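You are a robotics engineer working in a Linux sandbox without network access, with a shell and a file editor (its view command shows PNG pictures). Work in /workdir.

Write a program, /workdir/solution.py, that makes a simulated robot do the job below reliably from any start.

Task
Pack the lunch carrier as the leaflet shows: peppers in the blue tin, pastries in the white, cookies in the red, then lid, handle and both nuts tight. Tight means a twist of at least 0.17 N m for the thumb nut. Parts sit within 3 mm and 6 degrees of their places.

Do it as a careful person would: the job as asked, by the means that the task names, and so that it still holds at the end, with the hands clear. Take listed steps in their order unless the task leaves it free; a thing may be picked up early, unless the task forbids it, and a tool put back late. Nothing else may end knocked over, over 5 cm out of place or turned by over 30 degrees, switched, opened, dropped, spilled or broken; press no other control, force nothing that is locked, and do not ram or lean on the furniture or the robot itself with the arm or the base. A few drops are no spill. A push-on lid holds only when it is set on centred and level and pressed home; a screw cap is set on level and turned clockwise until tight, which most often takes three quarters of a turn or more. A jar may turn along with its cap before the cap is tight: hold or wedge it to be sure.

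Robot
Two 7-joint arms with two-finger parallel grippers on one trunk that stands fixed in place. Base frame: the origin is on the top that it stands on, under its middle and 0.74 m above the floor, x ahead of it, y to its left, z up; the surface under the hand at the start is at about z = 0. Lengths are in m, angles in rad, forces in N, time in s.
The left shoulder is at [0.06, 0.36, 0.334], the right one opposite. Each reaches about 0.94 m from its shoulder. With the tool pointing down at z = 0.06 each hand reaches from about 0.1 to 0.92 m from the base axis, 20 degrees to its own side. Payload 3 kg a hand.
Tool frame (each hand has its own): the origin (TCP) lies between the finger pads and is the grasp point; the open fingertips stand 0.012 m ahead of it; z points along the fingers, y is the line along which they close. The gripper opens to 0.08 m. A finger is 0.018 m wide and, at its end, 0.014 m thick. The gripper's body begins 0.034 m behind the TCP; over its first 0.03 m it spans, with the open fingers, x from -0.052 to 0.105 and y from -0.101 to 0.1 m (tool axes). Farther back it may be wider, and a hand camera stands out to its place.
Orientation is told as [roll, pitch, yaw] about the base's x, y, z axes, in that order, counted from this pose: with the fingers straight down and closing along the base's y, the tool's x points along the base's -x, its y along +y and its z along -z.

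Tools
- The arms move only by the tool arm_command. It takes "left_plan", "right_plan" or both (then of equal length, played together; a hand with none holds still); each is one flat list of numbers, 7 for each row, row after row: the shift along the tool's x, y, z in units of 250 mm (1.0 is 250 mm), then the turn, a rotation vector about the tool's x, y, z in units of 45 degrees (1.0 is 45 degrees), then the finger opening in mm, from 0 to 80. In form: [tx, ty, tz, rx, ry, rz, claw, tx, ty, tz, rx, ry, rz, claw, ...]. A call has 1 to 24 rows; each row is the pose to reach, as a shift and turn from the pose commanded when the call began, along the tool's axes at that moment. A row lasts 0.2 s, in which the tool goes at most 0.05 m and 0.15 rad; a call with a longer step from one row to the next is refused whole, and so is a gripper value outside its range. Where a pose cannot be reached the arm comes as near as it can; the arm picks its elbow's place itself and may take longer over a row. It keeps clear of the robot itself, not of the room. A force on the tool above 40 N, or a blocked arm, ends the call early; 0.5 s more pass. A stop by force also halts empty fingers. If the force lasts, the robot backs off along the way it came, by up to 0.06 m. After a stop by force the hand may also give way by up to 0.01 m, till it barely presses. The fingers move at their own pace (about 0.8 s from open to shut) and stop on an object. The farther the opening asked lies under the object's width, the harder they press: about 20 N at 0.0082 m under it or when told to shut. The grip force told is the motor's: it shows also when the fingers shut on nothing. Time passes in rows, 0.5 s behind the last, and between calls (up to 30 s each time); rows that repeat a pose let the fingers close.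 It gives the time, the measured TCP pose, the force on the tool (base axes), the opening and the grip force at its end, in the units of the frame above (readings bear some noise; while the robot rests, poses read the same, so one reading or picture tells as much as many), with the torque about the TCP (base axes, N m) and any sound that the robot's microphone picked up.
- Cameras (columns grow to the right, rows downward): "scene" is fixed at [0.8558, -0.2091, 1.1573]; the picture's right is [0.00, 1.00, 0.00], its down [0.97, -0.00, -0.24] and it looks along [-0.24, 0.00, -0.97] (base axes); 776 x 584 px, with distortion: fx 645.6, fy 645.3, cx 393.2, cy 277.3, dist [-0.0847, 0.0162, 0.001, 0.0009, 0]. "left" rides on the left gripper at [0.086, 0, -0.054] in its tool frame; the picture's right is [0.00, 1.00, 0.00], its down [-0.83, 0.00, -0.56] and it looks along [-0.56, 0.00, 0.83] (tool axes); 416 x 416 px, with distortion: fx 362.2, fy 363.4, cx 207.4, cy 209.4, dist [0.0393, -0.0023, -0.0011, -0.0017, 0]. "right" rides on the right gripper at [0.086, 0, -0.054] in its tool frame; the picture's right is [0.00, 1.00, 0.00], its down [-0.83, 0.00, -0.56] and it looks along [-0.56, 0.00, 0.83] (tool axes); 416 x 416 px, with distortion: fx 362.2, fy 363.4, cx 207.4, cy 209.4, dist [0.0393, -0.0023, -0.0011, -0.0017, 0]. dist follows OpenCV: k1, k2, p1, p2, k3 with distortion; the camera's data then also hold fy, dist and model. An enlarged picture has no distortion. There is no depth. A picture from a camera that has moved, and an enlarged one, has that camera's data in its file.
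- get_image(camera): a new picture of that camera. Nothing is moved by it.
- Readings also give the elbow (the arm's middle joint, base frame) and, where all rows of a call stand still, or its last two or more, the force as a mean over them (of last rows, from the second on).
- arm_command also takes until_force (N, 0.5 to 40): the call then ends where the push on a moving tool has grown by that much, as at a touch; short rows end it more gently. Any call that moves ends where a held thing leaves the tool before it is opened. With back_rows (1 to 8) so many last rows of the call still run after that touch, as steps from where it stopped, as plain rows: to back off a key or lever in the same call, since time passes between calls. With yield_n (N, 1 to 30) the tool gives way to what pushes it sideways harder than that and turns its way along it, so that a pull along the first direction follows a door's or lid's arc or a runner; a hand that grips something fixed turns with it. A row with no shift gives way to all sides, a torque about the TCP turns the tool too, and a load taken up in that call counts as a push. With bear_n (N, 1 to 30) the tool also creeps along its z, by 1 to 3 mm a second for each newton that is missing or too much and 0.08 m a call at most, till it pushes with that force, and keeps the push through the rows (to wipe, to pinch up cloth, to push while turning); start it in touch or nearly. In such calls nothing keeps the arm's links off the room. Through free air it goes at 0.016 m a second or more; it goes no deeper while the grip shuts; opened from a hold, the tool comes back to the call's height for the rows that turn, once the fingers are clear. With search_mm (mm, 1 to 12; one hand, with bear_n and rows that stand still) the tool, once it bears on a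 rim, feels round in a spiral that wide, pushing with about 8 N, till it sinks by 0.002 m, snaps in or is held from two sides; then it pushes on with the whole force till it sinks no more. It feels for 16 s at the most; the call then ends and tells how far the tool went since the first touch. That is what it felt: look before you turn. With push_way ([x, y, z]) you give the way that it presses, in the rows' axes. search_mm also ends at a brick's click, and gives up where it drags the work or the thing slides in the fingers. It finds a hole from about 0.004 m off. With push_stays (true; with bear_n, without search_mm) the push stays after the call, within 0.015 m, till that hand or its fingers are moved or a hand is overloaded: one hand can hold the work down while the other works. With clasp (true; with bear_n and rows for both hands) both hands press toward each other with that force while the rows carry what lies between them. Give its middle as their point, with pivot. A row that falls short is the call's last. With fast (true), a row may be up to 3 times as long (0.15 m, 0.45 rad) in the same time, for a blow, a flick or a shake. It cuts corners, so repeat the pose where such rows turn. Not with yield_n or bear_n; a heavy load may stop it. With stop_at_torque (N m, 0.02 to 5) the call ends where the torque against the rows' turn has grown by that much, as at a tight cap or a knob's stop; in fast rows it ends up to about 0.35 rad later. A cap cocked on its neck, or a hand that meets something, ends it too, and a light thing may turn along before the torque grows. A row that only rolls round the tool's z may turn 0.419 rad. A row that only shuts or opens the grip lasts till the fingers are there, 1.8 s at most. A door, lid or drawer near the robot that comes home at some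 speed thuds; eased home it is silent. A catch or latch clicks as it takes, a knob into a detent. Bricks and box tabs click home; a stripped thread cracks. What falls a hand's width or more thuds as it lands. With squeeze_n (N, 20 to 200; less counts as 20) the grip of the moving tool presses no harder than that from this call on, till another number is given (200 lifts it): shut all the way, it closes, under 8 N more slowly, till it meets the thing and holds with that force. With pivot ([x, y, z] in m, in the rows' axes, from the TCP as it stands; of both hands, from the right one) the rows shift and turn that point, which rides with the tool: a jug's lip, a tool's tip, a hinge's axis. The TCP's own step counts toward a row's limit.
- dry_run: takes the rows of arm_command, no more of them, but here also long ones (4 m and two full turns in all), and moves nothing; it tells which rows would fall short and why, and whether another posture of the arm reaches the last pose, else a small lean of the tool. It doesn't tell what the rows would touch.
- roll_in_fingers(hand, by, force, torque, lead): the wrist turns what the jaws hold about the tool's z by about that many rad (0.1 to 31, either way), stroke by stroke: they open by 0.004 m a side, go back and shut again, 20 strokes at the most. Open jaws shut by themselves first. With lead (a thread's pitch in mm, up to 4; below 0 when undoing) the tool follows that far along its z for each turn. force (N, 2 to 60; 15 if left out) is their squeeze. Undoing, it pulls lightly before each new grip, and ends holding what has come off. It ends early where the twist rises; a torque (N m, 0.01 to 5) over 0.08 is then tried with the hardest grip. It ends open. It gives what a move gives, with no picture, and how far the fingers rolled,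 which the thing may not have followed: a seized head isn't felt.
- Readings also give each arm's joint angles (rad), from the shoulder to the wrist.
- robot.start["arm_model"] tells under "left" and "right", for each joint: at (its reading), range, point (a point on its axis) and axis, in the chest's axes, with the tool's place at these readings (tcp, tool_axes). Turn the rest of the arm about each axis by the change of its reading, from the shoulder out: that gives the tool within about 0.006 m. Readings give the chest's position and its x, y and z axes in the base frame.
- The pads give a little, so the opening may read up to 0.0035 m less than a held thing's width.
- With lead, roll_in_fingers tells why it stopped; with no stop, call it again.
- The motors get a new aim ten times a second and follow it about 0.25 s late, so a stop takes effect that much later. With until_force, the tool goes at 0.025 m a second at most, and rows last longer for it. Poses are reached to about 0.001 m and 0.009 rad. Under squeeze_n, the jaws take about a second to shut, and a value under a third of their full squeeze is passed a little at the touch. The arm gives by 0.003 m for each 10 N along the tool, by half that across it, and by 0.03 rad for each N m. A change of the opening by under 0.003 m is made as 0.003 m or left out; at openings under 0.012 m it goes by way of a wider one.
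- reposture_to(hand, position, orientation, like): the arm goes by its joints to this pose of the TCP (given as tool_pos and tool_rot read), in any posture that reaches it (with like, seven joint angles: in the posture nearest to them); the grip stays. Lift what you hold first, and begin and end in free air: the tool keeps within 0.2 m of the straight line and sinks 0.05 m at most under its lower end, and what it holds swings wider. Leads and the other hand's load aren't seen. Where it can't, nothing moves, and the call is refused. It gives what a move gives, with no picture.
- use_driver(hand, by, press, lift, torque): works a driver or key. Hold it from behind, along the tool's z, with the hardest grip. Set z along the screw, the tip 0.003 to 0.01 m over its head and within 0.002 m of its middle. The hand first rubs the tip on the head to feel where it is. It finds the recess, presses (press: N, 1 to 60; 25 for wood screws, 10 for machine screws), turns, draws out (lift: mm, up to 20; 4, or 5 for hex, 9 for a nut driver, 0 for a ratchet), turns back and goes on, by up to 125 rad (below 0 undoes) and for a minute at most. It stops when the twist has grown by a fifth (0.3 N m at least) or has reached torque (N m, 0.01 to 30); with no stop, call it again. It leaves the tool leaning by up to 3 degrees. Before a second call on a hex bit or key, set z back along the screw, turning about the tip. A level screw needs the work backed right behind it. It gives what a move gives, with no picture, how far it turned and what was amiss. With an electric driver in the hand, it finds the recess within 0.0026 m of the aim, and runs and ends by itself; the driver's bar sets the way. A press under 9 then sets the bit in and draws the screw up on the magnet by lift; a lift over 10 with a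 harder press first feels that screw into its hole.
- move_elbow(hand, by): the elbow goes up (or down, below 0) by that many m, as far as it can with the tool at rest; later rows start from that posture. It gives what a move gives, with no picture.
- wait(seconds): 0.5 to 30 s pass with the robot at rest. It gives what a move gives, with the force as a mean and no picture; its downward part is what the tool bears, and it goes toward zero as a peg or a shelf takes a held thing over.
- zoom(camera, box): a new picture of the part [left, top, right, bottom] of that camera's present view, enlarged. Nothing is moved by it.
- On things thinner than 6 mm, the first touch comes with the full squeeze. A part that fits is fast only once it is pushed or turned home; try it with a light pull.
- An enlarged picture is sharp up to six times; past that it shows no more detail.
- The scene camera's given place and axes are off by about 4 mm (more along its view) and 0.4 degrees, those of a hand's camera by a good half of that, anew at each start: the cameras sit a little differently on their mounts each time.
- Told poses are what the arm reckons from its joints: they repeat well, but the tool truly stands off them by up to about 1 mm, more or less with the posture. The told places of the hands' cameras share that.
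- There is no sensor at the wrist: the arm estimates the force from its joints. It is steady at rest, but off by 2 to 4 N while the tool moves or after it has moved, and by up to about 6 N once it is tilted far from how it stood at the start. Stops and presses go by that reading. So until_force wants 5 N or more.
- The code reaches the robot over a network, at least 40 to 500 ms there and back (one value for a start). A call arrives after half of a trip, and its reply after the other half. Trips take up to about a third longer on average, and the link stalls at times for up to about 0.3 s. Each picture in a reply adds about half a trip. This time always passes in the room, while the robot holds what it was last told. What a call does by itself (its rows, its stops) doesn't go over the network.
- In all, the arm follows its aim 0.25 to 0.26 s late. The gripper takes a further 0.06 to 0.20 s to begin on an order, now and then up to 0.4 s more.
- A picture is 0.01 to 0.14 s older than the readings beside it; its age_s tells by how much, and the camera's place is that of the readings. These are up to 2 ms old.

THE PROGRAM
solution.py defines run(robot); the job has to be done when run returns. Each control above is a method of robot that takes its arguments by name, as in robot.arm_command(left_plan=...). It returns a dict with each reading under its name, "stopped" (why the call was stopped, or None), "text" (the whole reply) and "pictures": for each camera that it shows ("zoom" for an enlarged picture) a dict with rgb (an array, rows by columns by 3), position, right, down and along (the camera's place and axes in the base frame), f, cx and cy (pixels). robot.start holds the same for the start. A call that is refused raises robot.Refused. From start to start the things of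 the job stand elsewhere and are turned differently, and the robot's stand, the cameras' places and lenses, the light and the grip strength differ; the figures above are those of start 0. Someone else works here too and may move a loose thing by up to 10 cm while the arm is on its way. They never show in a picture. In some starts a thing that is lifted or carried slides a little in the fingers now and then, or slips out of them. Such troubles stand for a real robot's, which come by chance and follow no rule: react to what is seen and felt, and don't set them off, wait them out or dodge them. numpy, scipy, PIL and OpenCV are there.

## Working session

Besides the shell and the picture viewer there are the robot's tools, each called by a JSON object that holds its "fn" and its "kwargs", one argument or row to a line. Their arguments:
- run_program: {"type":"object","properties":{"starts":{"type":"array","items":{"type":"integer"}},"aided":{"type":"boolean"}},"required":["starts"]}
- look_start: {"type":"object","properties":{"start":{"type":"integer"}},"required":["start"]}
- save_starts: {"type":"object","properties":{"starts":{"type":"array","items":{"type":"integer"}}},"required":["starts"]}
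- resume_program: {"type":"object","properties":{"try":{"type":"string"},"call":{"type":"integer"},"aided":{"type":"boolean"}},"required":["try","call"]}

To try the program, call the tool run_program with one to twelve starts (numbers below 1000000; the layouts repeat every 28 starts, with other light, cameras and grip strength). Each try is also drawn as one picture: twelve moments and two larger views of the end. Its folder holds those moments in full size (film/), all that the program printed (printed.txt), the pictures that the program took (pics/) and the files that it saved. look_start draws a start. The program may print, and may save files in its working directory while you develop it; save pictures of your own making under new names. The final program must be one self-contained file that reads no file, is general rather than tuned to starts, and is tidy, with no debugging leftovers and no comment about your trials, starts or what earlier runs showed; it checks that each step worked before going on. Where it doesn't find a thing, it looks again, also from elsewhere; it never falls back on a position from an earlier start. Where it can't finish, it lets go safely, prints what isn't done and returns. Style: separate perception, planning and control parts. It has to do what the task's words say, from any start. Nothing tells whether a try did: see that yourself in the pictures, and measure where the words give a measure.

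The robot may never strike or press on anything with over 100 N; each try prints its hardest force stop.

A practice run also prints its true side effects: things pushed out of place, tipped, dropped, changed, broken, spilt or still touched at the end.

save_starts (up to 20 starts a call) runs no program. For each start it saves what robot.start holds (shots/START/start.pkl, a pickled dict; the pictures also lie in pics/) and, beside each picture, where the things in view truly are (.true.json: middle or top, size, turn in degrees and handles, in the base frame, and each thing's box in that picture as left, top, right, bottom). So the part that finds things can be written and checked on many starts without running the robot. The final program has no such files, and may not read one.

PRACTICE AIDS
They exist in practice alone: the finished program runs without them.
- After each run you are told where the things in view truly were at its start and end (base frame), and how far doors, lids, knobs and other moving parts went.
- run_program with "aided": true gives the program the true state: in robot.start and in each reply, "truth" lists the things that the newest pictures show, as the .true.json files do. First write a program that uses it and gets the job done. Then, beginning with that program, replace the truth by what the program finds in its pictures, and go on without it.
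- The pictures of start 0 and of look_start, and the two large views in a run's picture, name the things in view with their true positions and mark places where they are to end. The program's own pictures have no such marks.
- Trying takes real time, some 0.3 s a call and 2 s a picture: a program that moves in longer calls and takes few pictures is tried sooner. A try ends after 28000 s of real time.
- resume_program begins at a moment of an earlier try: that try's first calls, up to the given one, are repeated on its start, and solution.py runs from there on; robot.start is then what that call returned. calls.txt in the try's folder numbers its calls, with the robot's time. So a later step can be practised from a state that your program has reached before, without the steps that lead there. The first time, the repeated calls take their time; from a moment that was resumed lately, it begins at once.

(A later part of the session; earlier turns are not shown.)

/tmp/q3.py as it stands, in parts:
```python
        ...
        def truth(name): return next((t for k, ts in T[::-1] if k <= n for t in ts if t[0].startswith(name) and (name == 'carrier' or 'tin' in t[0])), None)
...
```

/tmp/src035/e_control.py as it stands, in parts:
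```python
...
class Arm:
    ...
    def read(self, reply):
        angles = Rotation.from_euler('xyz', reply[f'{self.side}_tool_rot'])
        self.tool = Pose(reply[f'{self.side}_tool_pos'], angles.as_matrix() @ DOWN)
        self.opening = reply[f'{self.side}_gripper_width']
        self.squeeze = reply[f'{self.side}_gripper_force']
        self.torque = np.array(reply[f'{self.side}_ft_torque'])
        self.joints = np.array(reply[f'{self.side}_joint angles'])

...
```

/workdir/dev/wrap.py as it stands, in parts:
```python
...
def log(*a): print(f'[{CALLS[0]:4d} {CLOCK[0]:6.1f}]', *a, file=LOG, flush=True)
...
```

```bash
cd /workdir && cat > dev/food.py <<'EOF'
"""food.py regex : where each piece of food ended, by the program's own check and by the truth"""
import sys,re,glob,numpy as np,ast
rows=[]
for d in sorted(glob.glob('runs/0*')):
    if not re.search(sys.argv[1],d): continue
    try: L=open(d+'/log.txt').read().splitlines()
    except: continue
    T={}
    for l in open(d+'/truth.txt'):
        a,b,c=l.split(' ',2); T[int(a)]=c
    for i,l in enumerate(L):
        m=re.search(r"\[ *(\d+).*gauge -> load in tool \[(.*?)\]",l)
        if not m: continue
        g=re.search(r"gauge \| (pepper|pastry|cookie) p=\[(.*?)\].*?\| (.*?) p=\[(.*?)\] yaw=(\S+).*slips (\[\[.*?\]\])",L[i-1])
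        if not g: continue
        mv=[x for x in L[i+1:i+6] if 'until_force' in x]
        c=[x for x in L[i+1:i+14] if re.search('fit_placed|check \|',x)]
        if not c or not mv or any('MISHAP in fill' in x for x in L[i+1:i+4]): continue
        arm,z,h=re.search(r"\} (.) \[.*? (\S+) *\] h(\S+)",mv[-1]).groups()
        k=re.search(r"\[ *(\d+).*?\| \w+ p=\[(.*?)\].*?\| .*? p=\[(.*?)\] yaw=(\S+)",c[0])
        def rel(p,t,yaw,kind):
            a=np.radians(yaw); d=p[:2]-t[:2]; r=np.array([np.cos(a)*d[0]+np.sin(a)*d[1],-np.sin(a)*d[0]+np.cos(a)*d[1]])
            nom=np.array([27.7*np.sign(r[0]),0]) if kind=='pastry' else 22.7*np.sign(r)
            u=nom/np.linalg.norm(nom); e=r-nom
            return -e@u, u[0]*e[1]-u[1]*e[0]
        p,t=np.array(k[2].split(),float),np.array(k[3].split(),float)
        own=rel(p,t,float(k[4]),g[1]); tr=(np.nan,np.nan)
        for n in range(int(k[1]),int(k[1])-4,-1):
            if n in T:
                items=ast.literal_eval(T[n]); f=[x for x in items if g[1] in x[0] and np.linalg.norm(np.array(x[1][:2])*1000-p[:2])<8]; tin=[x for x in items if g[3].split()[0] in x[0] and 'tin' in x[0]]
                if f and tin: tr=rel(np.array(f[0][1])*1000,np.array(tin[0][1])*1000,float(k[4]),g[1]); break
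        load=np.array(m[2].split(),float); sl=np.array(ast.literal_eval(g[6]))
        hh={'pepper':33,'pastry':21,'cookie':16.5}[g[1]]
        rows.append((d[5:],g[1],arm,float(z)-t[2]-6-hh,own,tr,np.linalg.norm(sl[0]-sl[1])))
for r in rows:
    if 'all' in sys.argv or np.hypot(*r[4])>1.8 or np.hypot(*r[5])>2.1: print('%s %s %s rise %.0f own in %.1f tan %.1f | true in %.1f tan %.1f | slip %.1f'%(r[0],r[1],r[2],r[3],*r[4],*r[5],r[6]))
for kind in ('pepper','pastry','cookie'):
    o=np.array([r[4] for r in rows if r[1]==kind]); t=np.array([r[5] for r in rows if r[1]==kind]); ri=np.array([r[3] for r in rows if r[1]==kind])
    print(kind,len(o),'own mean',o.mean(0).round(2),'sd',o.std(0).round(2),'true mean',np.nanmean(t,0).round(2),'sd',np.nanstd(t,0).round(2),'own-true sd',np.nanstd(o-t,0).round(2),'rise pct',np.percentile(ri,[10,50,75,90,100]).round(0))
EOF
python3 dev/food.py '03[45]_'
```

```text
034_start57 cookie l rise 13 own in 1.4 tan 0.1 | true in 2.4 tan 0.2 | slip 1.2
034_start58 pepper l rise 7 own in 0.1 tan -2.7 | true in -0.4 tan -3.2 | slip 2.5
034_start61 pepper l rise 1 own in 2.1 tan 0.6 | true in 1.6 tan 1.0 | slip 0.8
034_start65 pepper l rise 4 own in -1.0 tan 1.7 | true in -0.4 tan 1.4 | slip 2.6
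034_start65 pepper l rise 9 own in 1.5 tan 1.1 | true in 0.3 tan 0.7 | slip 3.8
034_start65 pepper l rise 12 own in -1.6 tan -0.9 | true in -1.1 tan -0.7 | slip 2.5
034_start66 pepper l rise 0 own in 2.2 tan 0.4 | true in 2.4 tan 0.1 | slip 1.0
034_start67 pepper l rise 3 own in -1.8 tan -1.3 | true in -0.4 tan -1.2 | slip 1.6
035_start69 pepper l rise 1 own in -1.7 tan 0.7 | true in -1.0 tan 0.1 | slip 1.4
035_start73 pepper l rise 11 own in -1.8 tan 0.3 | true in -2.6 tan 0.2 | slip 2.3
035_start78 pepper l rise 16 own in 2.9 tan 1.1 | true in 3.5 tan 0.5 | slip 3.0
035_start85 pepper r rise 9 own in -2.2 tan 0.3 | true in -1.9 tan 0.3 | slip 3.7
035_start86 pepper l rise 14 own in 0.2 tan -1.8 | true in -0.8 tan -0.8 | slip 2.8
035_start93 pepper l rise 2 own in 0.8 tan 1.9 | true in 0.3 tan 1.3 | slip 1.2
035_start93 pepper l rise 13 own in -2.0 tan 0.2 | true in -1.1 tan -0.1 | slip 2.2
pepper 95 own mean [-0.07  0.08] sd [1.01 0.77] true mean [-0.32  0.06] sd [0.96 0.75] own-true sd [0.6  0.49] rise pct [ 1.  6. 12. 13. 16.]
pastry 46 own mean [0.22 0.08] sd [0.42 0.6 ] true mean [-0.27  0.1 ] sd [0.59 0.63] own-true sd [0.6  0.59] rise pct [ 7.  8.  9. 11. 28.]
cookie 87 own mean [ 0.51 -0.05] sd [0.63 0.46] true mean [ 0.58 -0.03] sd [0.74 0.62] own-true sd [0.39 0.5 ] rise pct [ 6. 11. 13. 14. 18.]/workdir/dev/food.py:17: SyntaxWarning: invalid escape sequence '\|'
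  c=[x for x in L[i+1:i+14] if re.search('fit_placed|check \|',x)]
```

```bash
cd /workdir && sed -i 's/check \\|/check [|]/' dev/food.py; L=$(grep -n "MISHAP" runs/035_start86/log.txt | head -1 | cut -d: -f1); grep -n "=====\|MISHAP\|rep {" runs/035_start86/log.txt | cut -c1-200 | sed -n 8,16p; awk '/===== 9 /,/===== 10 /' runs/035_start86/log.txt | grep -v "^[a-z]* *[a-z]* p=" | cut -c1-250 | head -70
```

```text
311:[ 212  507.0] ===== 8 packing a pastry
337:[ 229  541.2] ===== 9 packing a red tin
373:[ 250  591.9]     rep {'hand': 'right', 'position': [0.43, -0.65, 0.36], 'orientation': [0, 0, 0], 'like': [-0.6649057385089749, -0.2536020386344844, 0.0, 2.276629979085221, -0.0, 1.11856471313905
411:[ 269  642.4] MISHAP in confirm the red tin does not sit in its place
433:[ 285  678.5]     rep {'hand': 'right', 'position': [0.43, -0.65, 0.36], 'orientation': [0, 0, 0], 'like': [-0.6649057385089749, -0.2536020386344844, 0.0, 2.276629979085221, -0.0, 1.11856471313905
452:[ 300  705.9] ===== 10 packing a cookie
479:[ 318  741.1] ===== 11 packing a cookie
506:[ 336  776.7] ===== 12 packing a cookie
532:[ 353  811.4] ===== 13 packing a cookie
[ 229  541.2] ===== 9 packing a red tin
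[ 229  541.2] stack red tin
[ 229  541.2] fetch red tin
[ 229  541.2] inspect red tin
[ 230  547.5]     arm {'right_plan': 8} r [ 433.7 -458.2  240.4] h170.0 F[2.  0.9 1. ] Tz-0.01 w20.8/0.0  
[ 232  551.7]     arm {'right_plan': 12} r [ 338.9 -538.5  240. ] h89.9 F[0.5 1.1 2. ] Tz0.04 w20.8/0.2  
[ 233  551.7]  fit052 locate | red tin p=[ 343.29 -441.37    5.39] yaw=42.4 tilt=5.4 q=0.77 d=[0. 0. 0.] r=[0. 0. 0.] slips [[0.1, -0.3, 0.0], [-0.1, 0.3, 0.5]] red tin at [ 338.96 -441.63   31.4 ] lodges False cpu 1
[ 233  551.7] inspect -> red tin p=[ 343.29 -441.37    5.39] yaw=42.4 tilt=5.4 q=0.77 cpu 1.9
[ 233  551.7] choose red tin  
[ 234  556.9]     arm {'left_plan': 8} l [414.8  76.2 363.6] h-70.0 F[-0.6 -0.3  0.7] Tz-0.02 w53.0/0.1  
[ 236  556.9] choose -> right pick [ 377.76 -483.     40.27] h42 lean 12 release [ 531.16 -220.96  124.21] h27 lean 16 gripcost 5.333333333333333 cpu 0.4
[ 236  556.9] pick red tin 
[ 237  560.7]     arm {'right_plan': 8} r [ 377.6 -482.8  110. ] h41.4 F[-0.9  0.8  0.5] Tz0.03 w20.8/0.1  
[ 238  560.7]  fit053 pick | red tin p=[ 343.37 -441.17    5.55] yaw=42.1 tilt=5.5 q=0.72 d=[0.04 0.24 0.16] r=[-0.06 -0.07 -0.22] slips [[-0.0, 0.0, -0.4]] 
[ 239  565.6]     arm {'right_plan': 4, 'until_force': 6.0} r [ 376.7 -482.5   40.3] h41.5 F[0.3 0.9 1.9] Tz0.14 w20.8/0.0  
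[ 240  567.2]     arm {'right_plan': 1, 'squeeze_n': 200} r [ 376.9 -482.7   40.3] h41.5 F[0.  0.6 1.8] Tz0.16 w3.7/44.3  
[ 241  568.5]     arm {'right_plan': 2} r [ 377.3 -483.3   65.4] h41.4 F[ 0.5  1.3 -2.5] Tz-0.02 w3.7/43.9  
[ 242  568.5]  fit054 holds | red tin p=[ 342.95 -442.64   30.78] yaw=41.5 tilt=6.0 q=0.83 d=[-0.68 -1.01  0.15] r=[-0.86 -0.44 -0.6 ] slips [[-0.6, 1.1, -0.1]] paint 1.00 cpu 0.2
[ 242  568.5] pick -> True cpu 0.6
[ 243  573.2]     arm {'right_plan': 9} r [ 531.8 -221.6  209.9] h27.9 F[ 1.   0.9 -0.6] Tz-0.04 w3.7/43.6  
[ 244  577.4]     arm {'right_plan': 12} r [ 431.  -649.5  359.3] h0.2 F[ 0.6  0.3 -0.4] Tz-0.05 w3.7/43.7  
[ 244  577.4] take_stock
[ 245  577.4]  fit055 holds | red tin p=[ 438.66 -594.35  329.29] yaw=-0.3 tilt=15.7 q=0.86 d=[-0.12 -0.15  0.33] r=[ 0.08 -0.07  0.29] slips [[0.0, 0.6, -0.1]] paint 0.86 cpu 0.2
[ 245  577.4] set_down right 
[ 245  577.4] take_stock
[ 246  577.4]  fit056 holds | red tin p=[ 438.62 -594.47  329.39] yaw=-0.3 tilt=15.7 q=0.85 d=[-0.04 -0.12  0.1 ] r=[0.01 0.   0.03] slips [[0.0, 0.5, -0.0]] paint 0.86 cpu 0.2
[ 246  577.4] set_down right 
[ 246  577.4] take_stock
[ 247  577.4]  fit057 holds | red tin p=[ 438.58 -594.55  329.44] yaw=-0.3 tilt=15.7 q=0.86 d=[-0.03 -0.1   0.05] r=[0.02 0.02 0.04] slips [[0.0, 0.4, -0.0]] paint 0.86 cpu 0.2
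[ 247  577.4] set_down right 
[ 247  577.4] take_stock
[ 248  577.4]  fit058 holds | red tin p=[ 438.58 -594.63  329.45] yaw=-0.3 tilt=15.7 q=0.86 d=[-0.01 -0.08  0.01] r=[ 0.   -0.01 -0.01] slips [[0.0, 0.3, -0.0]] paint 0.86 cpu 0.2
[ 248  577.4] set_down right 
[ 248  577.4] take_stock
[ 249  577.4]  fit059 holds | red tin p=[ 438.58 -594.69  329.46] yaw=-0.3 tilt=15.7 q=0.86 d=[-0.   -0.06  0.01] r=[-0.   -0.01  0.  ] slips [[0.0, 0.3, -0.0]] paint 0.86 cpu 0.2
[ 249  577.4] set_down right 
[ 250  591.9]     rep {'hand': 'right', 'position': [0.43, -0.65, 0.36], 'orientation': [0, 0, 0], 'like': [-0.6649057385089749, -0.2536020386344844, 0.0, 2.276629979085221, -0.0, 1.1185647131390564, -0.6649057385089749]} r [ 430.3 -649.5  359.9] h-0
[ 251  594.6]     arm {'right_plan': 8} r [ 377.9 -481.1   64.4] h42.3 F[ 0.6 -1.2 -0.1] Tz-0.01 w3.7/43.8  
[ 252  596.9]     arm {'right_plan': 2, 'until_force': 6.0} r [ 377.8 -481.2   40.5] h42.0 F[0.7 0.5 0.3] Tz0.11 w3.7/44.0 l changed by as much as was asked; the commanded pose now lies on the row's line, as far along as the tool got 
[ 253  598.3]     arm {'right_plan': 1} r [ 377.8 -481.3   40.5] h42.0 F[0.7 0.4 1.6] Tz0.11 w20.8/0.1  
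[ 254  599.5]     arm {'right_plan': 1} r [ 377.2 -481.    80.1] h42.0 F[1.3 0.2 0.7] Tz-0.11 w20.8/0.1  
[ 255  601.5]     arm {'right_plan': 4} r [ 377.7 -480.8  219.3] h42.0 F[0.5 0.9 0. ] Tz0.0 w20.8/0.0  
[ 255  601.5] survey
[ 256  605.0]     arm {'left_plan': 12, 'right_plan': 12} l [397.9 150.1 460.7] h0.2 F[ 0.   0.3 -0.8] Tz-0.07 w53.0/0.0 r [ 308.1 -419.8  485.3] h0.3 F[ 1.2  0.1 -0.1] Tz-0.02 w20.8/0.1  
[ 259  609.4]     arm {'left_plan': 6, 'right_plan': 6} l [560.7 249.6 356.3] h-0.1 F[-0.3  2.3  1.5] Tz0.08 w53.0/0.0 r [ 520.1 -281.6  426.9] h-0.2 F[1.  1.1 1.2] Tz0.11 w20.8/0.1  
[ 262  613.8]     arm {'left_plan': 6, 'right_plan': 6} l [560.8  30.2 356.6] h-0.1 F[-0.3  3.   0.7] Tz0.01 w53.0/0.1 r [ 541.5 -519.1  427. ] h-0.2 F[0.6 0.3 0.9] Tz0.07 w20.8/0.0  
[ 264  613.8] survey -> 
[ 264  613.8] seek 
[ 265  634.2]     arm {'left_plan': 12} l [374.9  56.3 363.3] h-60.0 F[0.8 0.6 0.6] Tz0.02 w53.0/0.1  
[ 266  638.3]     arm {'right_plan': 12} r [ 491.4 -255.8  305.5] h79.8 F[0.8 0.5 1.9] Tz0.03 w20.8/0.0  
[ 268  642.4]     arm {'right_plan': 12} r [ 586.8 -201.2  304.4] h160.1 F[-0.1  1.2  0.8] Tz-0.01 w20.8/0.1  
[ 269  642.4] confirm red tin 
[ 269  642.4]  fit060 fit_placed | red tin p=[ 507.32 -169.33   91.43] yaw=28.5 tilt=5.2 q=0.21 d=[-1.08  2.35 -0.87] r=[-0.67 -5.13  1.84] | frame p=[ 507.09 -171.78   -0.  ] yaw=26.7 tilt=0.0 q=0.60 d=[ 1.03 -0.36  0.  ] r=[0.   0.   0.08] slips [[
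[ 269  642.4] MISHAP in confirm the red tin does not sit in its place
[ 269  642.4] seek -> False cpu 3.0
[ 269  642.4] stack red tin
[ 269  642.4] fetch red tin
[ 269  642.4] inspect red tin
[ 270  648.6]     arm {'right_plan': 7} r [ 434.1 -458.7  240.6] h169.9 F[1.2 2.1 0.8] Tz-0.04 w20.8/0.2  
[ 272  652.8]     arm {'right_plan': 12} r [ 339.1 -539.6  239.7] h89.8 F[2.1 2.1 0.7] Tz0.06 w20.8/0.0  
[ 273  652.8]  fit061 locate | red tin p=[ 343.49 -442.07    5.38] yaw=44.3 tilt=5.4 q=0.77 d=[0. 0. 0.] r=[0. 0. 0.] slips [[-0.3, -0.4, 0.3], [0.3, 0.4, 0.5]] red tin at [ 339.23 -442.37   31.41] lodges False cpu 1
[ 273  652.8] inspect -> red tin p=[ 343.49 -442.07    5.38] yaw=44.3 tilt=5.4 q=0.77 cpu 1.9
[ 273  652.8] choose red tin  
[ 275  652.8] choose -> right pick [ 379.34 -482.35   40.45] h44 lean 12 release [ 532.17 -221.62  124.21] h27 lean 16 gripcost 5.333333333333333 cpu 0.4
[ 275  652.8] pick red tin 
[ 276  659.1]     arm {'right_plan': 8} r [ 379.2 -481.9  110.1] h43.5 F[-0.2  0.3  2.1] Tz0.07 w20.8/0.0  
[ 277  659.1]  fit062 pick | red tin p=[ 343.35 -441.89    5.56] yaw=44.1 tilt=5.4 q=0.72 d=[-0.14  0.17  0.18] r=[ 0.04  0.   -0.21] slips [[0.0, -0.0, -0.5]] 
[ 278  664.0]     arm {'right_plan': 4, 'until_force': 6.0} r [ 378.9 -482.2   40.7] h43.5 F[0.4 1.3 2.3] Tz0.08 w20.8/0.1  
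[ 279  665.5]     arm {'right_plan': 1, 'squeeze_n': 200} r [ 378.9 -482.2   40.6] h43.6 F[0.4 1.4 2.3] Tz0.09 w3.7/43.9  
[ 280  667.0]     arm {'right_plan': 2} r [ 379.  -482.3   65.9] h43.5 F[ 0.1  1.6 -0.2] Tz-0.03 w3.7/43.8  
```

```bash
cd /workdir && awk '$1>=229 && $1<=252' runs/035_start86/joints.txt | sed 's/\[[^]]*\] \[/[/' ; grep -n "repos" runs/035_start86/calls.txt | cut -c1-260; grep -c "  rep {" runs/03[345]*/log.txt | grep -v ":0"; grep -h "  rep {" runs/03[345]*/log.txt | cut -c200-420
```

```text
230 [-0.436, -0.354, 0.185, 2.698, 0.091, 0.806, -3.292]
232 [-0.789, -0.56, 0.236, 2.861, 0.185, 0.843, -2.281]
234 [-0.787, -0.56, 0.236, 2.859, 0.183, 0.843, -2.283]
237 [-1.344, -0.147, 1.065, 2.873, -0.192, 0.407, -0.836]
239 [-1.349, 0.353, 0.846, 2.726, -1.227, 0.504, -0.08]
240 [-1.347, 0.353, 0.845, 2.726, -1.227, 0.506, -0.079]
241 [-1.436, 0.222, 0.969, 2.777, -1.019, 0.466, -0.236]
243 [-1.742, -0.332, 1.997, 2.171, 0.279, 1.129, -0.408]
244 [-2.443, 0.731, 2.007, 2.227, -0.67, 1.342, -0.136]
250 [-0.653, -0.253, -0.009, 2.278, -0.005, 1.117, -0.658]
251 [-0.518, 0.113, 0.115, 2.813, -0.686, 0.332, -0.482]
252 [-0.483, 0.215, 0.054, 2.773, -0.841, 0.284, -0.342]
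250:250 591.9 s reposture_to
285:285 678.5 s reposture_to
runs/035_start83/log.txt:1
runs/035_start86/log.txt:2
runs/035_start93/log.txt:1
.118565444640517, -0.6649418936638969]} r [ 429.8 -649.5  359.9] h-0.1 F[0.7 2.4 0.9] Tz0.01 w38.6/0.1  
 -0.6649057385089749]} r [ 430.3 -649.5  359.9] h-0.2 F[ 2.   1.3 -0.6] Tz0.01 w3.7/44.5  
 -0.6649057385089749]} r [ 430.1 -650.2  359.8] h-0.1 F[0.5 0.7 0.2] Tz0.05 w3.7/43.9  
1.1183034217663184, -0.6649418936638969]} r [ 430.  -648.8  359.3] h0.1 F[1.8 1.4 1.9] Tz0.06 w38.8/0.1  
```

```bash
cd /workdir && awk '/===== 19 /,/===== 20 /' runs/035_start85/log.txt | grep -v "^[a-z]* *[a-z]* p=" | cut -c1-215 | sed 's/ r=\[[^]]*\]//; s/paint.*//' | awk 'NR>32 && NR<110'
```

```text
[ 564 1127.4]     arm {'left_plan': 5} l [ 505.2 -248.   167.4] h-149.2 F[-0.7  0.   0.2] Tz-0.09 w24.4/20.0  
[ 565 1131.3]     arm {'left_plan': 8, 'squeeze_n': 22} l [ 505.9 -248.2  167.3] h-38.9 F[-0.3  0.6 -0.8] Tz-0.01 w22.8/18.4  
[ 566 1133.1]     arm {'left_plan': 5} l [ 505.2 -248.2  167.3] h-149.3 F[ 0.5 -4.5 -1.5] Tz-0.16 w22.8/17.3  
[ 567 1137.2]     arm {'left_plan': 8, 'squeeze_n': 22} l [ 505.5 -247.9  167.4] h-39.1 F[ 0.4 -0.4 -1.7] Tz-0.13 w24.4/20.0  
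[ 568 1139.8]     arm {'left_plan': 5} l [ 505.5 -247.8  167.2] h-148.9 F[ 0.2  2.4 -2.6] Tz-0.05 w24.4/20.2  
[ 569 1144.5]     arm {'left_plan': 8, 'squeeze_n': 22} l [ 505.7 -248.1  170.2] h-39.1 F[-0.9  0.4  2.5] Tz-0.11 w22.8/17.2  
[ 570 1146.3]     arm {'left_plan': 5} l [ 505.6 -248.1  169.9] h-149.2 F[-0.7  1.1  1.2] Tz-0.04 w22.8/17.2  
[ 571 1147.7]     arm {'left_plan': 2} l [ 505.2 -247.8  167.8] h-149.2 F[ 0.2 -1.  -1.1] Tz-0.06 w30.8/0.0  
[ 572 1147.7]  fit119 centre_on | nut p=[ 504.77 -247.99  155.27] yaw=-0.0 tilt=0.0 q=0.77 d=[-0.43 -0.19  0.05] slips [[0.1, 0.0, -0.8]] 
[ 573 1149.3]     arm {'left_plan': 1} l [ 505.2 -247.8  167.8] h-149.2 F[ 0.  -1.1 -1.2] Tz-0.05 w30.8/0.0  
[ 574 1151.3]     arm {'left_plan': 6} l [ 505.3 -247.3  168.1] h-38.3 F[ 0.  -1.3 -0.9] Tz-0.14 w30.8/0.0  
[ 575 1151.3]  fit120 centre_on | nut p=[ 506.19 -248.15  155.24] yaw=-0.0 tilt=0.0 q=0.84 d=[ 0.89 -0.85  0.02] slips [[-0.2, 0.2, -0.4]] 
[ 576 1152.9]     arm {'left_plan': 1} l [ 505.4 -247.3  168.1] h-38.8 F[ 0.1 -1.  -1.2] Tz-0.16 w30.8/0.0  
[ 577 1155.1]     arm {'left_plan': 4, 'squeeze_n': 22} l [ 505.2 -247.6  168.1] h-39.2 F[-3.6  1.2 -1. ] Tz-0.19 w24.4/20.1  
[ 578 1156.9]     arm {'left_plan': 5} l [ 505.5 -247.6  167.7] h-149.1 F[-0.1 -1.4  0.1] Tz-0.09 w24.4/20.3  
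[ 579 1160.8]     arm {'left_plan': 8, 'squeeze_n': 22} l [ 505.5 -248.   167.8] h-38.9 F[-2.1 -1.4 -0.9] Tz-0.11 w22.8/17.6  
[ 580 1162.6]     arm {'left_plan': 5} l [ 505.  -247.9  167.5] h-149.0 F[-0.8  0.8 -2.1] Tz-0.14 w22.8/17.9  
[ 581 1166.3]     arm {'left_plan': 8, 'squeeze_n': 22} l [ 505.4 -247.9  167.8] h-39.2 F[-2.  -0.6  0.1] Tz-0.06 w24.4/18.0  
[ 582 1168.1]     arm {'left_plan': 5} l [ 505.2 -247.8  167.4] h-149.3 F[-1.3  0.2 -0.3] Tz-0.13 w24.4/17.8  
[ 583 1172.0]     arm {'left_plan': 8, 'squeeze_n': 22} l [ 505.3 -247.8  167.6] h-38.8 F[ 1.  -0.6 -1.7] Tz-0.13 w22.8/17.5  
[ 584 1174.5]     arm {'left_plan': 5} l [ 505.3 -247.8  166.9] h-149.1 F[-0.3 -0.5 -1.5] Tz-0.08 w22.8/18.0  
[ 585 1176.6]     arm {'left_plan': 2} l [ 505.3 -247.9  168. ] h-149.1 F[-1.2  0.2 -0.3] Tz-0.11 w30.8/0.0  
[ 586 1176.6]  fit121 centre_on | nut p=[ 504.7  -248.09  154.04] yaw=-0.0 tilt=0.0 q=0.77 d=[-0.6  -0.19  0.04] slips [[0.1, 0.0, -0.7]] 
[ 587 1178.2]     arm {'left_plan': 1} l [ 505.3 -247.9  168.1] h-149.1 F[-1.2  0.2 -0.2] Tz-0.1 w30.8/0.0  
[ 588 1180.2]     arm {'left_plan': 6} l [ 505.4 -247.6  167.6] h-38.5 F[-1.6 -0.2 -0.6] Tz-0.1 w30.8/0.1  
[ 589 1180.2]  fit122 centre_on | nut p=[ 506.23 -248.41  154.02] yaw=-0.0 tilt=0.0 q=0.83 d=[ 0.83 -0.81  0.02] slips [[-0.2, 0.2, -0.4]] 
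[ 590 1181.9]     arm {'left_plan': 1} l [ 505.6 -247.1  167.9] h-39.0 F[-1.3  0.  -0.8] Tz-0.13 w30.8/0.0  
[ 591 1183.9]     arm {'left_plan': 4, 'squeeze_n': 22} l [ 505.1 -247.6  167.9] h-39.0 F[-2.1 -0.5 -0.9] Tz-0.12 w24.4/19.9  
[ 592 1185.7]     arm {'left_plan': 5} l [ 505.4 -247.6  167.6] h-149.1 F[ 1.5 -1.3 -0.3] Tz-0.08 w24.4/19.4  
[ 593 1189.5]     arm {'left_plan': 8, 'squeeze_n': 22} l [ 505.3 -248.   168.1] h-39.1 F[-1.8 -1.6  0.4] Tz-0.15 w22.8/18.4  
[ 594 1191.3]     arm {'left_plan': 5} l [ 505.4 -247.9  167.7] h-149.2 F[ 0.2  1.4 -3.6] Tz0.0 w22.8/17.8  
[ 595 1194.7]     arm {'left_plan': 8, 'squeeze_n': 22} l [ 505.4 -248.   168.3] h-39.1 F[-0.3 -2.3 -0.1] Tz-0.11 w24.4/19.3  
[ 596 1196.5]     arm {'left_plan': 5} l [ 505.3 -248.   167.9] h-149.0 F[ 0.3 -2.8 -1.2] Tz-0.07 w24.4/19.7  
[ 597 1200.4]     arm {'left_plan': 8, 'squeeze_n': 22} l [ 505.3 -247.9  167.8] h-39.1 F[-0.7 -2.1 -0.2] Tz0.03 w22.8/17.6  
[ 598 1202.2]     arm {'left_plan': 5} l [ 505.5 -247.8  167.4] h-149.1 F[ 0.5 -0.5 -0.6] Tz-0.03 w22.8/18.1  
[ 599 1203.6]     arm {'left_plan': 2} l [ 505.4 -247.8  167.3] h-149.0 F[-0.2 -0.6 -0.4] Tz-0.02 w30.8/0.1  
[ 600 1203.6]  fit123 centre_on | nut p=[ 504.67 -248.01  152.81] yaw=-0.0 tilt=0.0 q=0.77 d=[-0.73 -0.21  0.04] slips [[0.2, 0.0, -0.6]] 
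[ 601 1205.2]     arm {'left_plan': 1} l [ 505.4 -247.8  167.3] h-149.0 F[ 0.  -0.7 -0.5] Tz-0.01 w30.8/0.1  
[ 602 1207.2]     arm {'left_plan': 6} l [ 505.  -246.8  167.1] h-38.8 F[-0.7  1.2 -1.6] Tz-0.05 w30.8/0.0  
[ 603 1207.2]  fit124 centre_on | nut p=[ 506.11 -248.39  152.8 ] yaw=0.0 tilt=0.0 q=0.80 d=[ 1.11 -1.59  0.03] slips [[-0.3, 0.4, -0.5]] 
[ 604 1208.8]     arm {'left_plan': 1} l [ 504.8 -247.8  167.3] h-39.3 F[-1.   2.1 -1.5] Tz-0.05 w30.8/0.0  
[ 605 1210.8]     arm {'left_plan': 4, 'squeeze_n': 22} l [ 505.  -247.6  167.3] h-39.3 F[-1.1  2.  -1.2] Tz-0.08 w24.4/19.9  
[ 606 1212.6]     arm {'left_plan': 5} l [ 505.5 -247.8  166.9] h-149.1 F[ 1.2 -1.1 -1.5] Tz-0.03 w24.4/19.5  
[ 606 1212.6] tighten left nut 
[ 607 1214.0]     arm {'left_plan': 2} l [ 505.3 -247.6  168.2] h-149.1 F[-0.6 -1.4 -1.3] Tz-0.09 w30.4/0.0  
[ 608 1214.0]  fit125 centre_on | nut p=[ 504.55 -248.28  152.51] yaw=-0.0 tilt=0.0 q=0.77 d=[-0.75 -0.68  0.04] slips [[0.2, 0.2, -0.6]] 
[ 609 1215.6]     arm {'left_plan': 1} l [ 505.3 -247.6  168.1] h-149.1 F[-0.5 -1.4 -1.4] Tz-0.08 w30.4/0.2  
[ 610 1217.6]     arm {'left_plan': 6} l [ 504.5 -248.2  167.7] h-38.6 F[-1.1 -1.3 -0.2] Tz0.0 w30.4/0.1  
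[ 611 1217.6]  fit126 centre_on | nut p=[ 505.62 -248.71  152.49] yaw=0.0 tilt=0.0 q=0.82 d=[ 1.12 -0.51  0.02] slips [[-0.3, 0.1, -0.4]] 
[ 612 1219.2]     arm {'left_plan': 1} l [ 505.2 -247.2  167.7] h-39.1 F[-0.7 -1.8 -0.7] Tz0.03 w30.4/0.1  
[ 613 1221.7]     arm {'left_plan': 4, 'squeeze_n': 22} l [ 504.8 -248.   167.7] h-39.1 F[-3.5  1.   0.4] Tz0.04 w22.8/17.9  
[ 614 1223.3]     arm {'left_plan': 4} l [ 505.4 -247.8  167.6] h-119.1 F[-0.8 -1.5 -1.8] Tz0.03 w22.8/17.9  
[ 615 1224.5]     arm {'left_plan': 2} l [ 505.6 -248.   167.5] h-149.1 F[ 0.5 -1.8 -3. ] Tz-0.04 w22.8/17.6  
[ 616 1225.9]     arm {'left_plan': 2} l [ 505.5 -248.   167.5] h-148.9 F[ 0.  -1.5 -2.8] Tz-0.02 w30.8/0.1  
[ 617 1225.9]  fit127 centre_on | nut p=[ 504.5  -248.55  152.49] yaw=-0.0 tilt=0.0 q=0.76 d=[-1.   -0.55  0.02] slips [[0.2, 0.1, -0.3]] 
[ 618 1227.4]     arm {'left_plan': 1} l [ 505.5 -248.   167.5] h-148.9 F[ 0.  -1.5 -3. ] Tz-0.02 w30.8/0.0  
[ 619 1229.4]     arm {'left_plan': 6} l [ 505.  -247.9  168.1] h-38.8 F[-0.3 -1.3 -0.2] Tz-0.15 w30.8/0.0  
[ 620 1229.4]  fit128 centre_on | nut p=[ 505.86 -248.64  152.48] yaw=-0.0 tilt=0.0 q=0.81 d=[ 0.86 -0.74  0.01] slips [[-0.2, 0.2, -0.2]] 
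[ 621 1231.0]     arm {'left_plan': 1} l [ 504.8 -247.8  168.2] h-39.1 F[ 0.  -1.1 -0.7] Tz-0.1 w30.8/0.0  
[ 622 1233.6]     arm {'left_plan': 4, 'squeeze_n': 22} l [ 504.6 -248.   168.2] h-39.1 F[-0.1 -3.6 -0.3] Tz-0.11 w24.4/17.1  
[ 623 1235.2]     arm {'left_plan': 4} l [ 505.1 -247.9  168. ] h-119.0 F[-1.1 -0.3 -0.5] Tz0.0 w24.4/17.8  
[ 624 1236.4]     arm {'left_plan': 2} l [ 505.2 -248.   167.9] h-149.3 F[1.1 1.7 0.8] Tz-0.15 w24.4/17.7  
[ 625 1237.8]     arm {'left_plan': 2} l [ 505.2 -248.   167.9] h-149.3 F[0.6 1.9 0.9] Tz-0.13 w30.4/0.0  
[ 626 1237.8]  fit129 centre_on | nut p=[ 504.52 -248.49  152.47] yaw=-0.0 tilt=0.0 q=0.77 d=[-0.68 -0.49  0.  ] slips [[0.2, 0.1, -0.0]] 
[ 627 1239.4]     arm {'left_plan': 1} l [ 505.2 -248.   167.9] h-149.3 F[0.5 1.9 0.9] Tz-0.13 w30.4/0.0  
[ 628 1241.5]     arm {'left_plan': 6} l [ 505.3 -247.9  168.5] h-38.5 F[-0.1  0.   0.3] Tz-0.03 w30.4/0.1  
[ 629 1241.5]  fit130 centre_on | nut p=[ 505.95 -248.79  152.45] yaw=-0.0 tilt=0.0 q=0.82 d=[ 0.65 -0.89 -0.02] slips [[-0.1, 0.2, 0.3]] 
[ 630 1243.1]     arm {'left_plan': 1} l [ 505.6 -247.6  167.5] h-38.8 F[0.4 0.2 0.3] Tz-0.06 w30.4/0.0  
[ 631 1245.1]     arm {'left_plan': 4, 'squeeze_n': 22} l [ 505.6 -248.4  167.9] h-39.2 F[-0.3  0.2  0.8] Tz-0.01 w23.0/18.4  
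[ 632 1246.7]     arm {'left_plan': 4} l [ 504.8 -248.3  167.7] h-119.0 F[-0.4 -1.7  0.4] Tz-0.01 w22.8/18.9  
[ 633 1248.4]     arm {'left_plan': 2} l [ 505.  -248.   167.8] h-149.2 F[ 1.6 -1.8 -0.5] Tz-0.14 w24.2/17.5  
[ 633 1248.4] twist 
[ 634 1252.0]     arm {'left_plan': 8, 'squeeze_n': 22} l [ 504.6 -247.9  168.2] h-38.7 F[-0.8 -2.3 -1.6] Tz-0.03 w23.6/19.0  
[ 635 1253.0]     arm {'left_plan': 1} l [ 504.6 -247.9  168.1] h-43.9 F[-1.2 -0.7 -1.3] Tz0.03 w23.8/19.4  
[ 636 1254.5]     arm {'left_plan': 1} l [ 504.6 -247.8  168.1] h-48.9 F[-0.1 -0.8 -2.3] Tz-0.05 w24.2/17.9  
[ 637 1255.6]     arm {'left_plan': 1} l [ 504.7 -247.8  168.1] h-54.1 F[-0.3  1.7 -1. ] Tz-0.07 w24.4/18.3  
[ 638 1256.6]     arm {'left_plan': 1} l [ 504.8 -247.9  168. ] h-59.0 F[-0.5 -2.9 -1.2] Tz-0.11 w24.4/18.4  
```

```bash
cd /workdir && awk '/===== 19 /,/===== 20 /' runs/035_start85/log.txt | grep -v "^[a-z]* *[a-z]* p=" | awk 'NR>104' | grep -E "arm \{|twist|MISHAP" | sed -E "s/\[ *([0-9]+) .*plan': ([0-9]+)(.*)\} . \[ *(\S+) +(\S+) +(\S+) *\] h(\S+) F\[.*\] Tz(\S+) w(\S+).*/\1:n\2 z\6 h\7 T\8 w\9/" | cut -c1-60 | awk '{printf "%s | ", $0} /twist ->|MISHAP/{print ""}' | cut -c1-1100 | head -14
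```

```text
634:n8 z168.2 h-38.7 T-0.03 w23.6/19.0 | 635:n1 z168.1 h-43.9 T0.03 w23.8/19.4 | 636:n1 z168.1 h-48.9 T-0.05 w24.2/17.9 | 637:n1 z168.1 h-54.1 T-0.07 w24.4/18.3 | 638:n1 z168. h-59.0 T-0.11 w24.4/18.4 | 639:n1 z168. h-64.0 T-0.09 w24.0/17.2 | 640:n1 z168. h-69.0 T-0.21 w23.6/16.0 | 641:n1 z168. h-74.2 T-0.13 w22.8/16.8 | 642:n1 z168. h-78.9 T-0.11 w22.8/16.9 | 643:n1 z168. h-83.7 T0.07 w23.2/17.8 | 644:n1 z167.9 h-83.9 T-0.08 w30.2/0.0 | [ 644 1263.2] twist -> 0.15 cpu 0.1 | 
645:n4 z168. h-149.4 T-0.06 w30.2/0.1 | 647:n1 z167.7 h-148.9 T-0.02 w30.2/0.0 | 648:n6 z167.7 h-38.7 T-0.04 w30.2/0.1 | 650:n1 z167.9 h-39.2 T-0.1 w30.2/0.0 | 651:n4 z167.8 h-39.1 T0.01 w23.2/19.4 | 652:n4 z167.8 h-119.4 T-0.2 w23.4/15.4 | 653:n2 z167.9 h-149.0 T-0.13 w24.4/18.2 | [ 653 1275.4] twist  | 654:n8 z167.4 h-38.9 T-0.02 w23.2/17.7 | 655:n1 z167.3 h-43.8 T0.06 w23.6/18.9 | 656:n1 z167.3 h-44.3 T-0.05 w30.6/0.2 | [ 656 1281.3] twist -> 0.11 cpu 0.0 | 
657:n6 z167.8 h-149.6 T-0.14 w30.6/0.0 | 659:n1 z167.6 h-149.1 T-0.16 w30.6/0.0 | 660:n6 z168.4 h-38.4 T-0.14 w30.6/0.0 | 662:n1 z168. h-39.0 T-0.1 w30.6/0.1 | 663:n4 z168.3 h-38.8 T0.01 w23.0/17.5 | 664:n4 z167.6 h-119.3 T-0.1 w23.4/16.7 | 665:n2 z167.8 h-149.0 T-0.07 w24.4/16.9 | [ 665 1294.9] twist  | 666:n8 z167.9 h-39.0 T-0.03 w23.0/17.7 | 667:n1 z167.9 h-44.0 T0.0 w23.6/18.7 | 668:n1 z167.8 h-44.1 T-0.11 w30.4/0.1 | [ 668 1301.5] twist -> 0.11 cpu 0.0 | 
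669:n6 z168.4 h-149.7 T-0.19 w30.4/0.1 | 671:n1 z168.3 h-149.2 T-0.19 w30.4/0.1 | 672:n6 z168. h-38.5 T-0.05 w30.4/0.0 | 674:n1 z168.5 h-39.0 T-0.05 w30.4/0.1 | 675:n4 z168.4 h-38.7 T0.03 w22.8/17.4 | 676:n4 z168.2 h-119.3 T-0.07 w23.6/15.7 | 677:n2 z168.2 h-149.2 T-0.15 w24.4/16.9 | [ 677 1315.1] twist  | 678:n8 z167.6 h-38.9 T-0.08 w22.8/17.4 | 679:n1 z167.6 h-43.6 T0.14 w23.2/19.1 | 680:n1 z167.6 h-44.2 T-0.02 w30.2/0.1 | [ 680 1321.7] twist -> 0.16 cpu 0.0 | 
681:n6 z168. h-149.5 T-0.01 w30.2/0.1 | 683:n1 z167.6 h-149.0 T-0.03 w30.2/0.1 | 684:n6 z167.7 h-38.7 T-0.07 w30.2/0.0 | 686:n1 z167.9 h-39.0 T-0.1 w30.2/0.1 | 687:n4 z167.8 h-38.9 T-0.06 w22.8/17.9 | 688:n4 z167.8 h-119.1 T-0.09 w23.8/16.5 | 689:n2 z167.8 h-149.2 T-0.19 w24.4/17.2 | [ 689 1334.8] twist  | 690:n8 z167.6 h-39.1 T0.03 w22.8/17.9 | 691:n1 z167.6 h-43.6 T0.08 w23.2/18.3 | 692:n1 z167.5 h-44.2 T-0.05 w31.2/0.0 | [ 692 1341.5] twist -> 0.13 cpu 0.0 | 
693:n6 z167.7 h-149.5 T0.1 w31.2/0.0 | 695:n1 z167.8 h-149.0 T0.0 w31.2/0.0 | 696:n6 z168.2 h-38.6 T-0.13 w31.2/0.1 | 698:n1 z168. h-39.1 T-0.12 w31.2/0.0 | 699:n4 z167.9 h-39.3 T-0.13 w22.8/17.5 | 700:n4 z167.6 h-119.3 T-0.17 w23.8/16.7 | 701:n2 z167.7 h-149.1 T-0.09 w24.4/18.8 | [ 701 1355.2] twist  | 702:n8 z167.6 h-39.0 T-0.11 w22.8/17.9 | 703:n1 z167.4 h-43.6 T0.24 w22.8/18.4 | 704:n1 z167.4 h-48.7 T0.06 w23.4/20.0 | 705:n1 z167.4 h-48.8 T-0.09 w30.4/0.1 | [ 705 1363.3] twist -> 0.15 cpu 0.0 | 
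[ 705 1363.3] MISHAP in tighten a nut does not get tight | 
706:n2 z216.2 h-48.8 T0.01 w30.4/0.0 | 707:n12 z462.2 h-0.5 T0.1 w38.8/0.1 | 711:n6 z358.2 h0.1 T0.2 w38.8/0.1 | 714:n6 z357.2 h0.1 T0.28 w38.8/0.1 | 719:n16 z207.8 h-93.9 T0.27 w38.8/0.2 | 722:n3 z167.5 h-93.9 T0.01 w37.4/0.2 | 723:n4 z167.1 h-149.6 T-0.13 w30.4/0.1 | 725:n1 z166.9 h-149.2 T-0.1 w30.4/0.1 | 726:n6 z167.3 h-38.5 T-0.15 w30.4/0.0 | 728:n1 z166.8 h-39.0 T-0.14 w30.4/0.1 | 729:n4 z167.2 h-39.2 T-0.26 w22.8/18.9 | 730:n4 z166.9 h-119.2 T-0.19 w24.0/17.1 | 731:n2 z166.9 h-149.2 T-0.1 w24.4/18.4 | [ 731 1405.2] twist  | 732:n8 z166.7 h-39.2 T-0.05 w23.0/17.7 | 733:n1 z166.7 h-43.7 T0.09 w22.8/16.8 | 734:n1 z166.7 h-48.6 T0.06 w23.2/18.2 | 735:n1 z166.7 h-48.8 T0.02 w30.2/0.0 | [ 735 1412.3] twist -> 0.04 cpu 0.0 | 
736:n6 z167.2 h-149.6 T-0.19 w30.2/0.2 | 738:n1 z167.2 h-149.1 T-0.12 w30.2/0.0 | 739:n6 z167.4 h-38.6 T-0.14 w30.2/0.1 | 741:n1 z167.1 h-39.1 T-0.15 w30.2/0.2 | 742:n4 z167.1 h-39.3 T-0.24 w23.0/18.8 | 743:n4 z166.9 h-119.3 T-0.15 w24.2/18.3 | 744:n2 z166.6 h-149.3 T-0.06 w24.2/17.6 | [ 744 1425.4] twist  | 745:n8 z166.5 h-39.2 T-0.19 w23.2/18.9 | 746:n1 z166.7 h-43.5 T0.04 w22.8/17.9 | 747:n1 z166.9 h-48.4 T0.07 w23.2/19.0 | 748:n1 z166.8 h-48.9 T-0.18 w31.2/0.0 | [ 748 1433.5] twist -> 0.25 cpu 0.0 | 
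749:n1 z166.9 h-48.9 T-0.19 w31.2/0.1 | 750:n2 z216.2 h-48.9 T-0.12 w31.2/0.0 | 752:n9 z363. h119.9 T0.18 w38.8/0.0 | 
```

```bash
cd /workdir; for d in runs/03[45]_*; do echo -n "$d: grip "; grep "'squeeze_n': 22" $d/log.txt | sed -E 's/.*\} (.) .* w[0-9.]+\/([0-9.]+).*/\1 \2/' | awk '{s[$1]+=$2;n[$1]++} END{for(k in s) printf "%s %.1f ", k, s[k]/n[k]}'; echo -n " full "; grep "'squeeze_n': 200" $d/log.txt | sed -E 's/.*\} (.) .* w[0-9.]+\/([0-9.]+).*/\1 \2/' | awk '{s[$1]+=$2;n[$1]++} END{for(k in s) printf "%s %.1f ", k, s[k]/n[k]}'; echo -n " twists "; grep "twist ->" $d/log.txt | awk '{printf "%s ", $(NF-2)}'; echo; done
```

```text
runs/034_start56: grip l 20.6  full l 35.9 r 34.4  twists 0.29 0.18 
runs/034_start57: grip l 19.4  full l 39.8 r 39.8  twists 0.30 0.32 
runs/034_start58: grip l 21.0  full l 21.0 r 20.9  twists 0.14 0.09 0.13 0.37 0.31 0.37 
runs/034_start59: grip l 23.1  full l 23.1 r 22.9  twists 0.25 0.37 
runs/034_start60: grip l 20.8  full l 27.0 r 27.1  twists 0.19 0.22 
runs/034_start61: grip l 24.0  full l 24.2 r 24.0  twists 0.24 0.33 
runs/034_start63: grip l 20.7  full l 43.1 r 42.9  twists 0.27 0.31 
runs/034_start64: grip l 19.9  full l 20.1 r 19.8  twists 0.17 0.21 0.19 
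runs/034_start65: grip  full r 41.4  twists 
runs/034_start66: grip l 19.5  full l 38.9 r 39.0  twists 0.20 0.19 
runs/034_start67: grip l 20.0  full l 19.8 r 19.8  twists 0.23 0.20 
runs/034_start68: grip l 20.7  full l 37.3 r 36.9  twists 0.28 0.22 
runs/035_start69: grip l 24.0  full l 23.7 r 23.9  twists 0.33 0.29 
runs/035_start70: grip l 19.0  full l 33.2 r 32.9  twists 0.25 0.22 0.34 
runs/035_start71: grip l 21.3  full l 44.9 r 45.0  twists 0.24 0.32 
runs/035_start73: grip l 19.5  full l 38.8 r 39.0  twists 0.27 0.30 
runs/035_start76: grip l 24.0  full l 24.1 r 24.3  twists 0.27 0.29 
runs/035_start78: grip  full r 37.0  twists 
runs/035_start81: grip l 20.6  full l 25.0 r 25.0  twists 0.21 0.25 
runs/035_start82: grip l 21.2  full l 37.2 r 36.9  twists 0.05 0.25 0.25 
runs/035_start83: grip l 20.1  full l 35.1 r 35.1  twists 0.21 0.21 
runs/035_start85: grip l 18.4  full l 30.0 r 29.9  twists 0.15 0.11 0.11 0.16 0.13 0.15 0.04 0.25 0.18 
runs/035_start86: grip l 20.8  full l 43.8 r 44.1  twists 0.20 0.23 
runs/035_start93: grip l 19.6  full l 41.1 r 40.9  twists 0.24 0.26 
```

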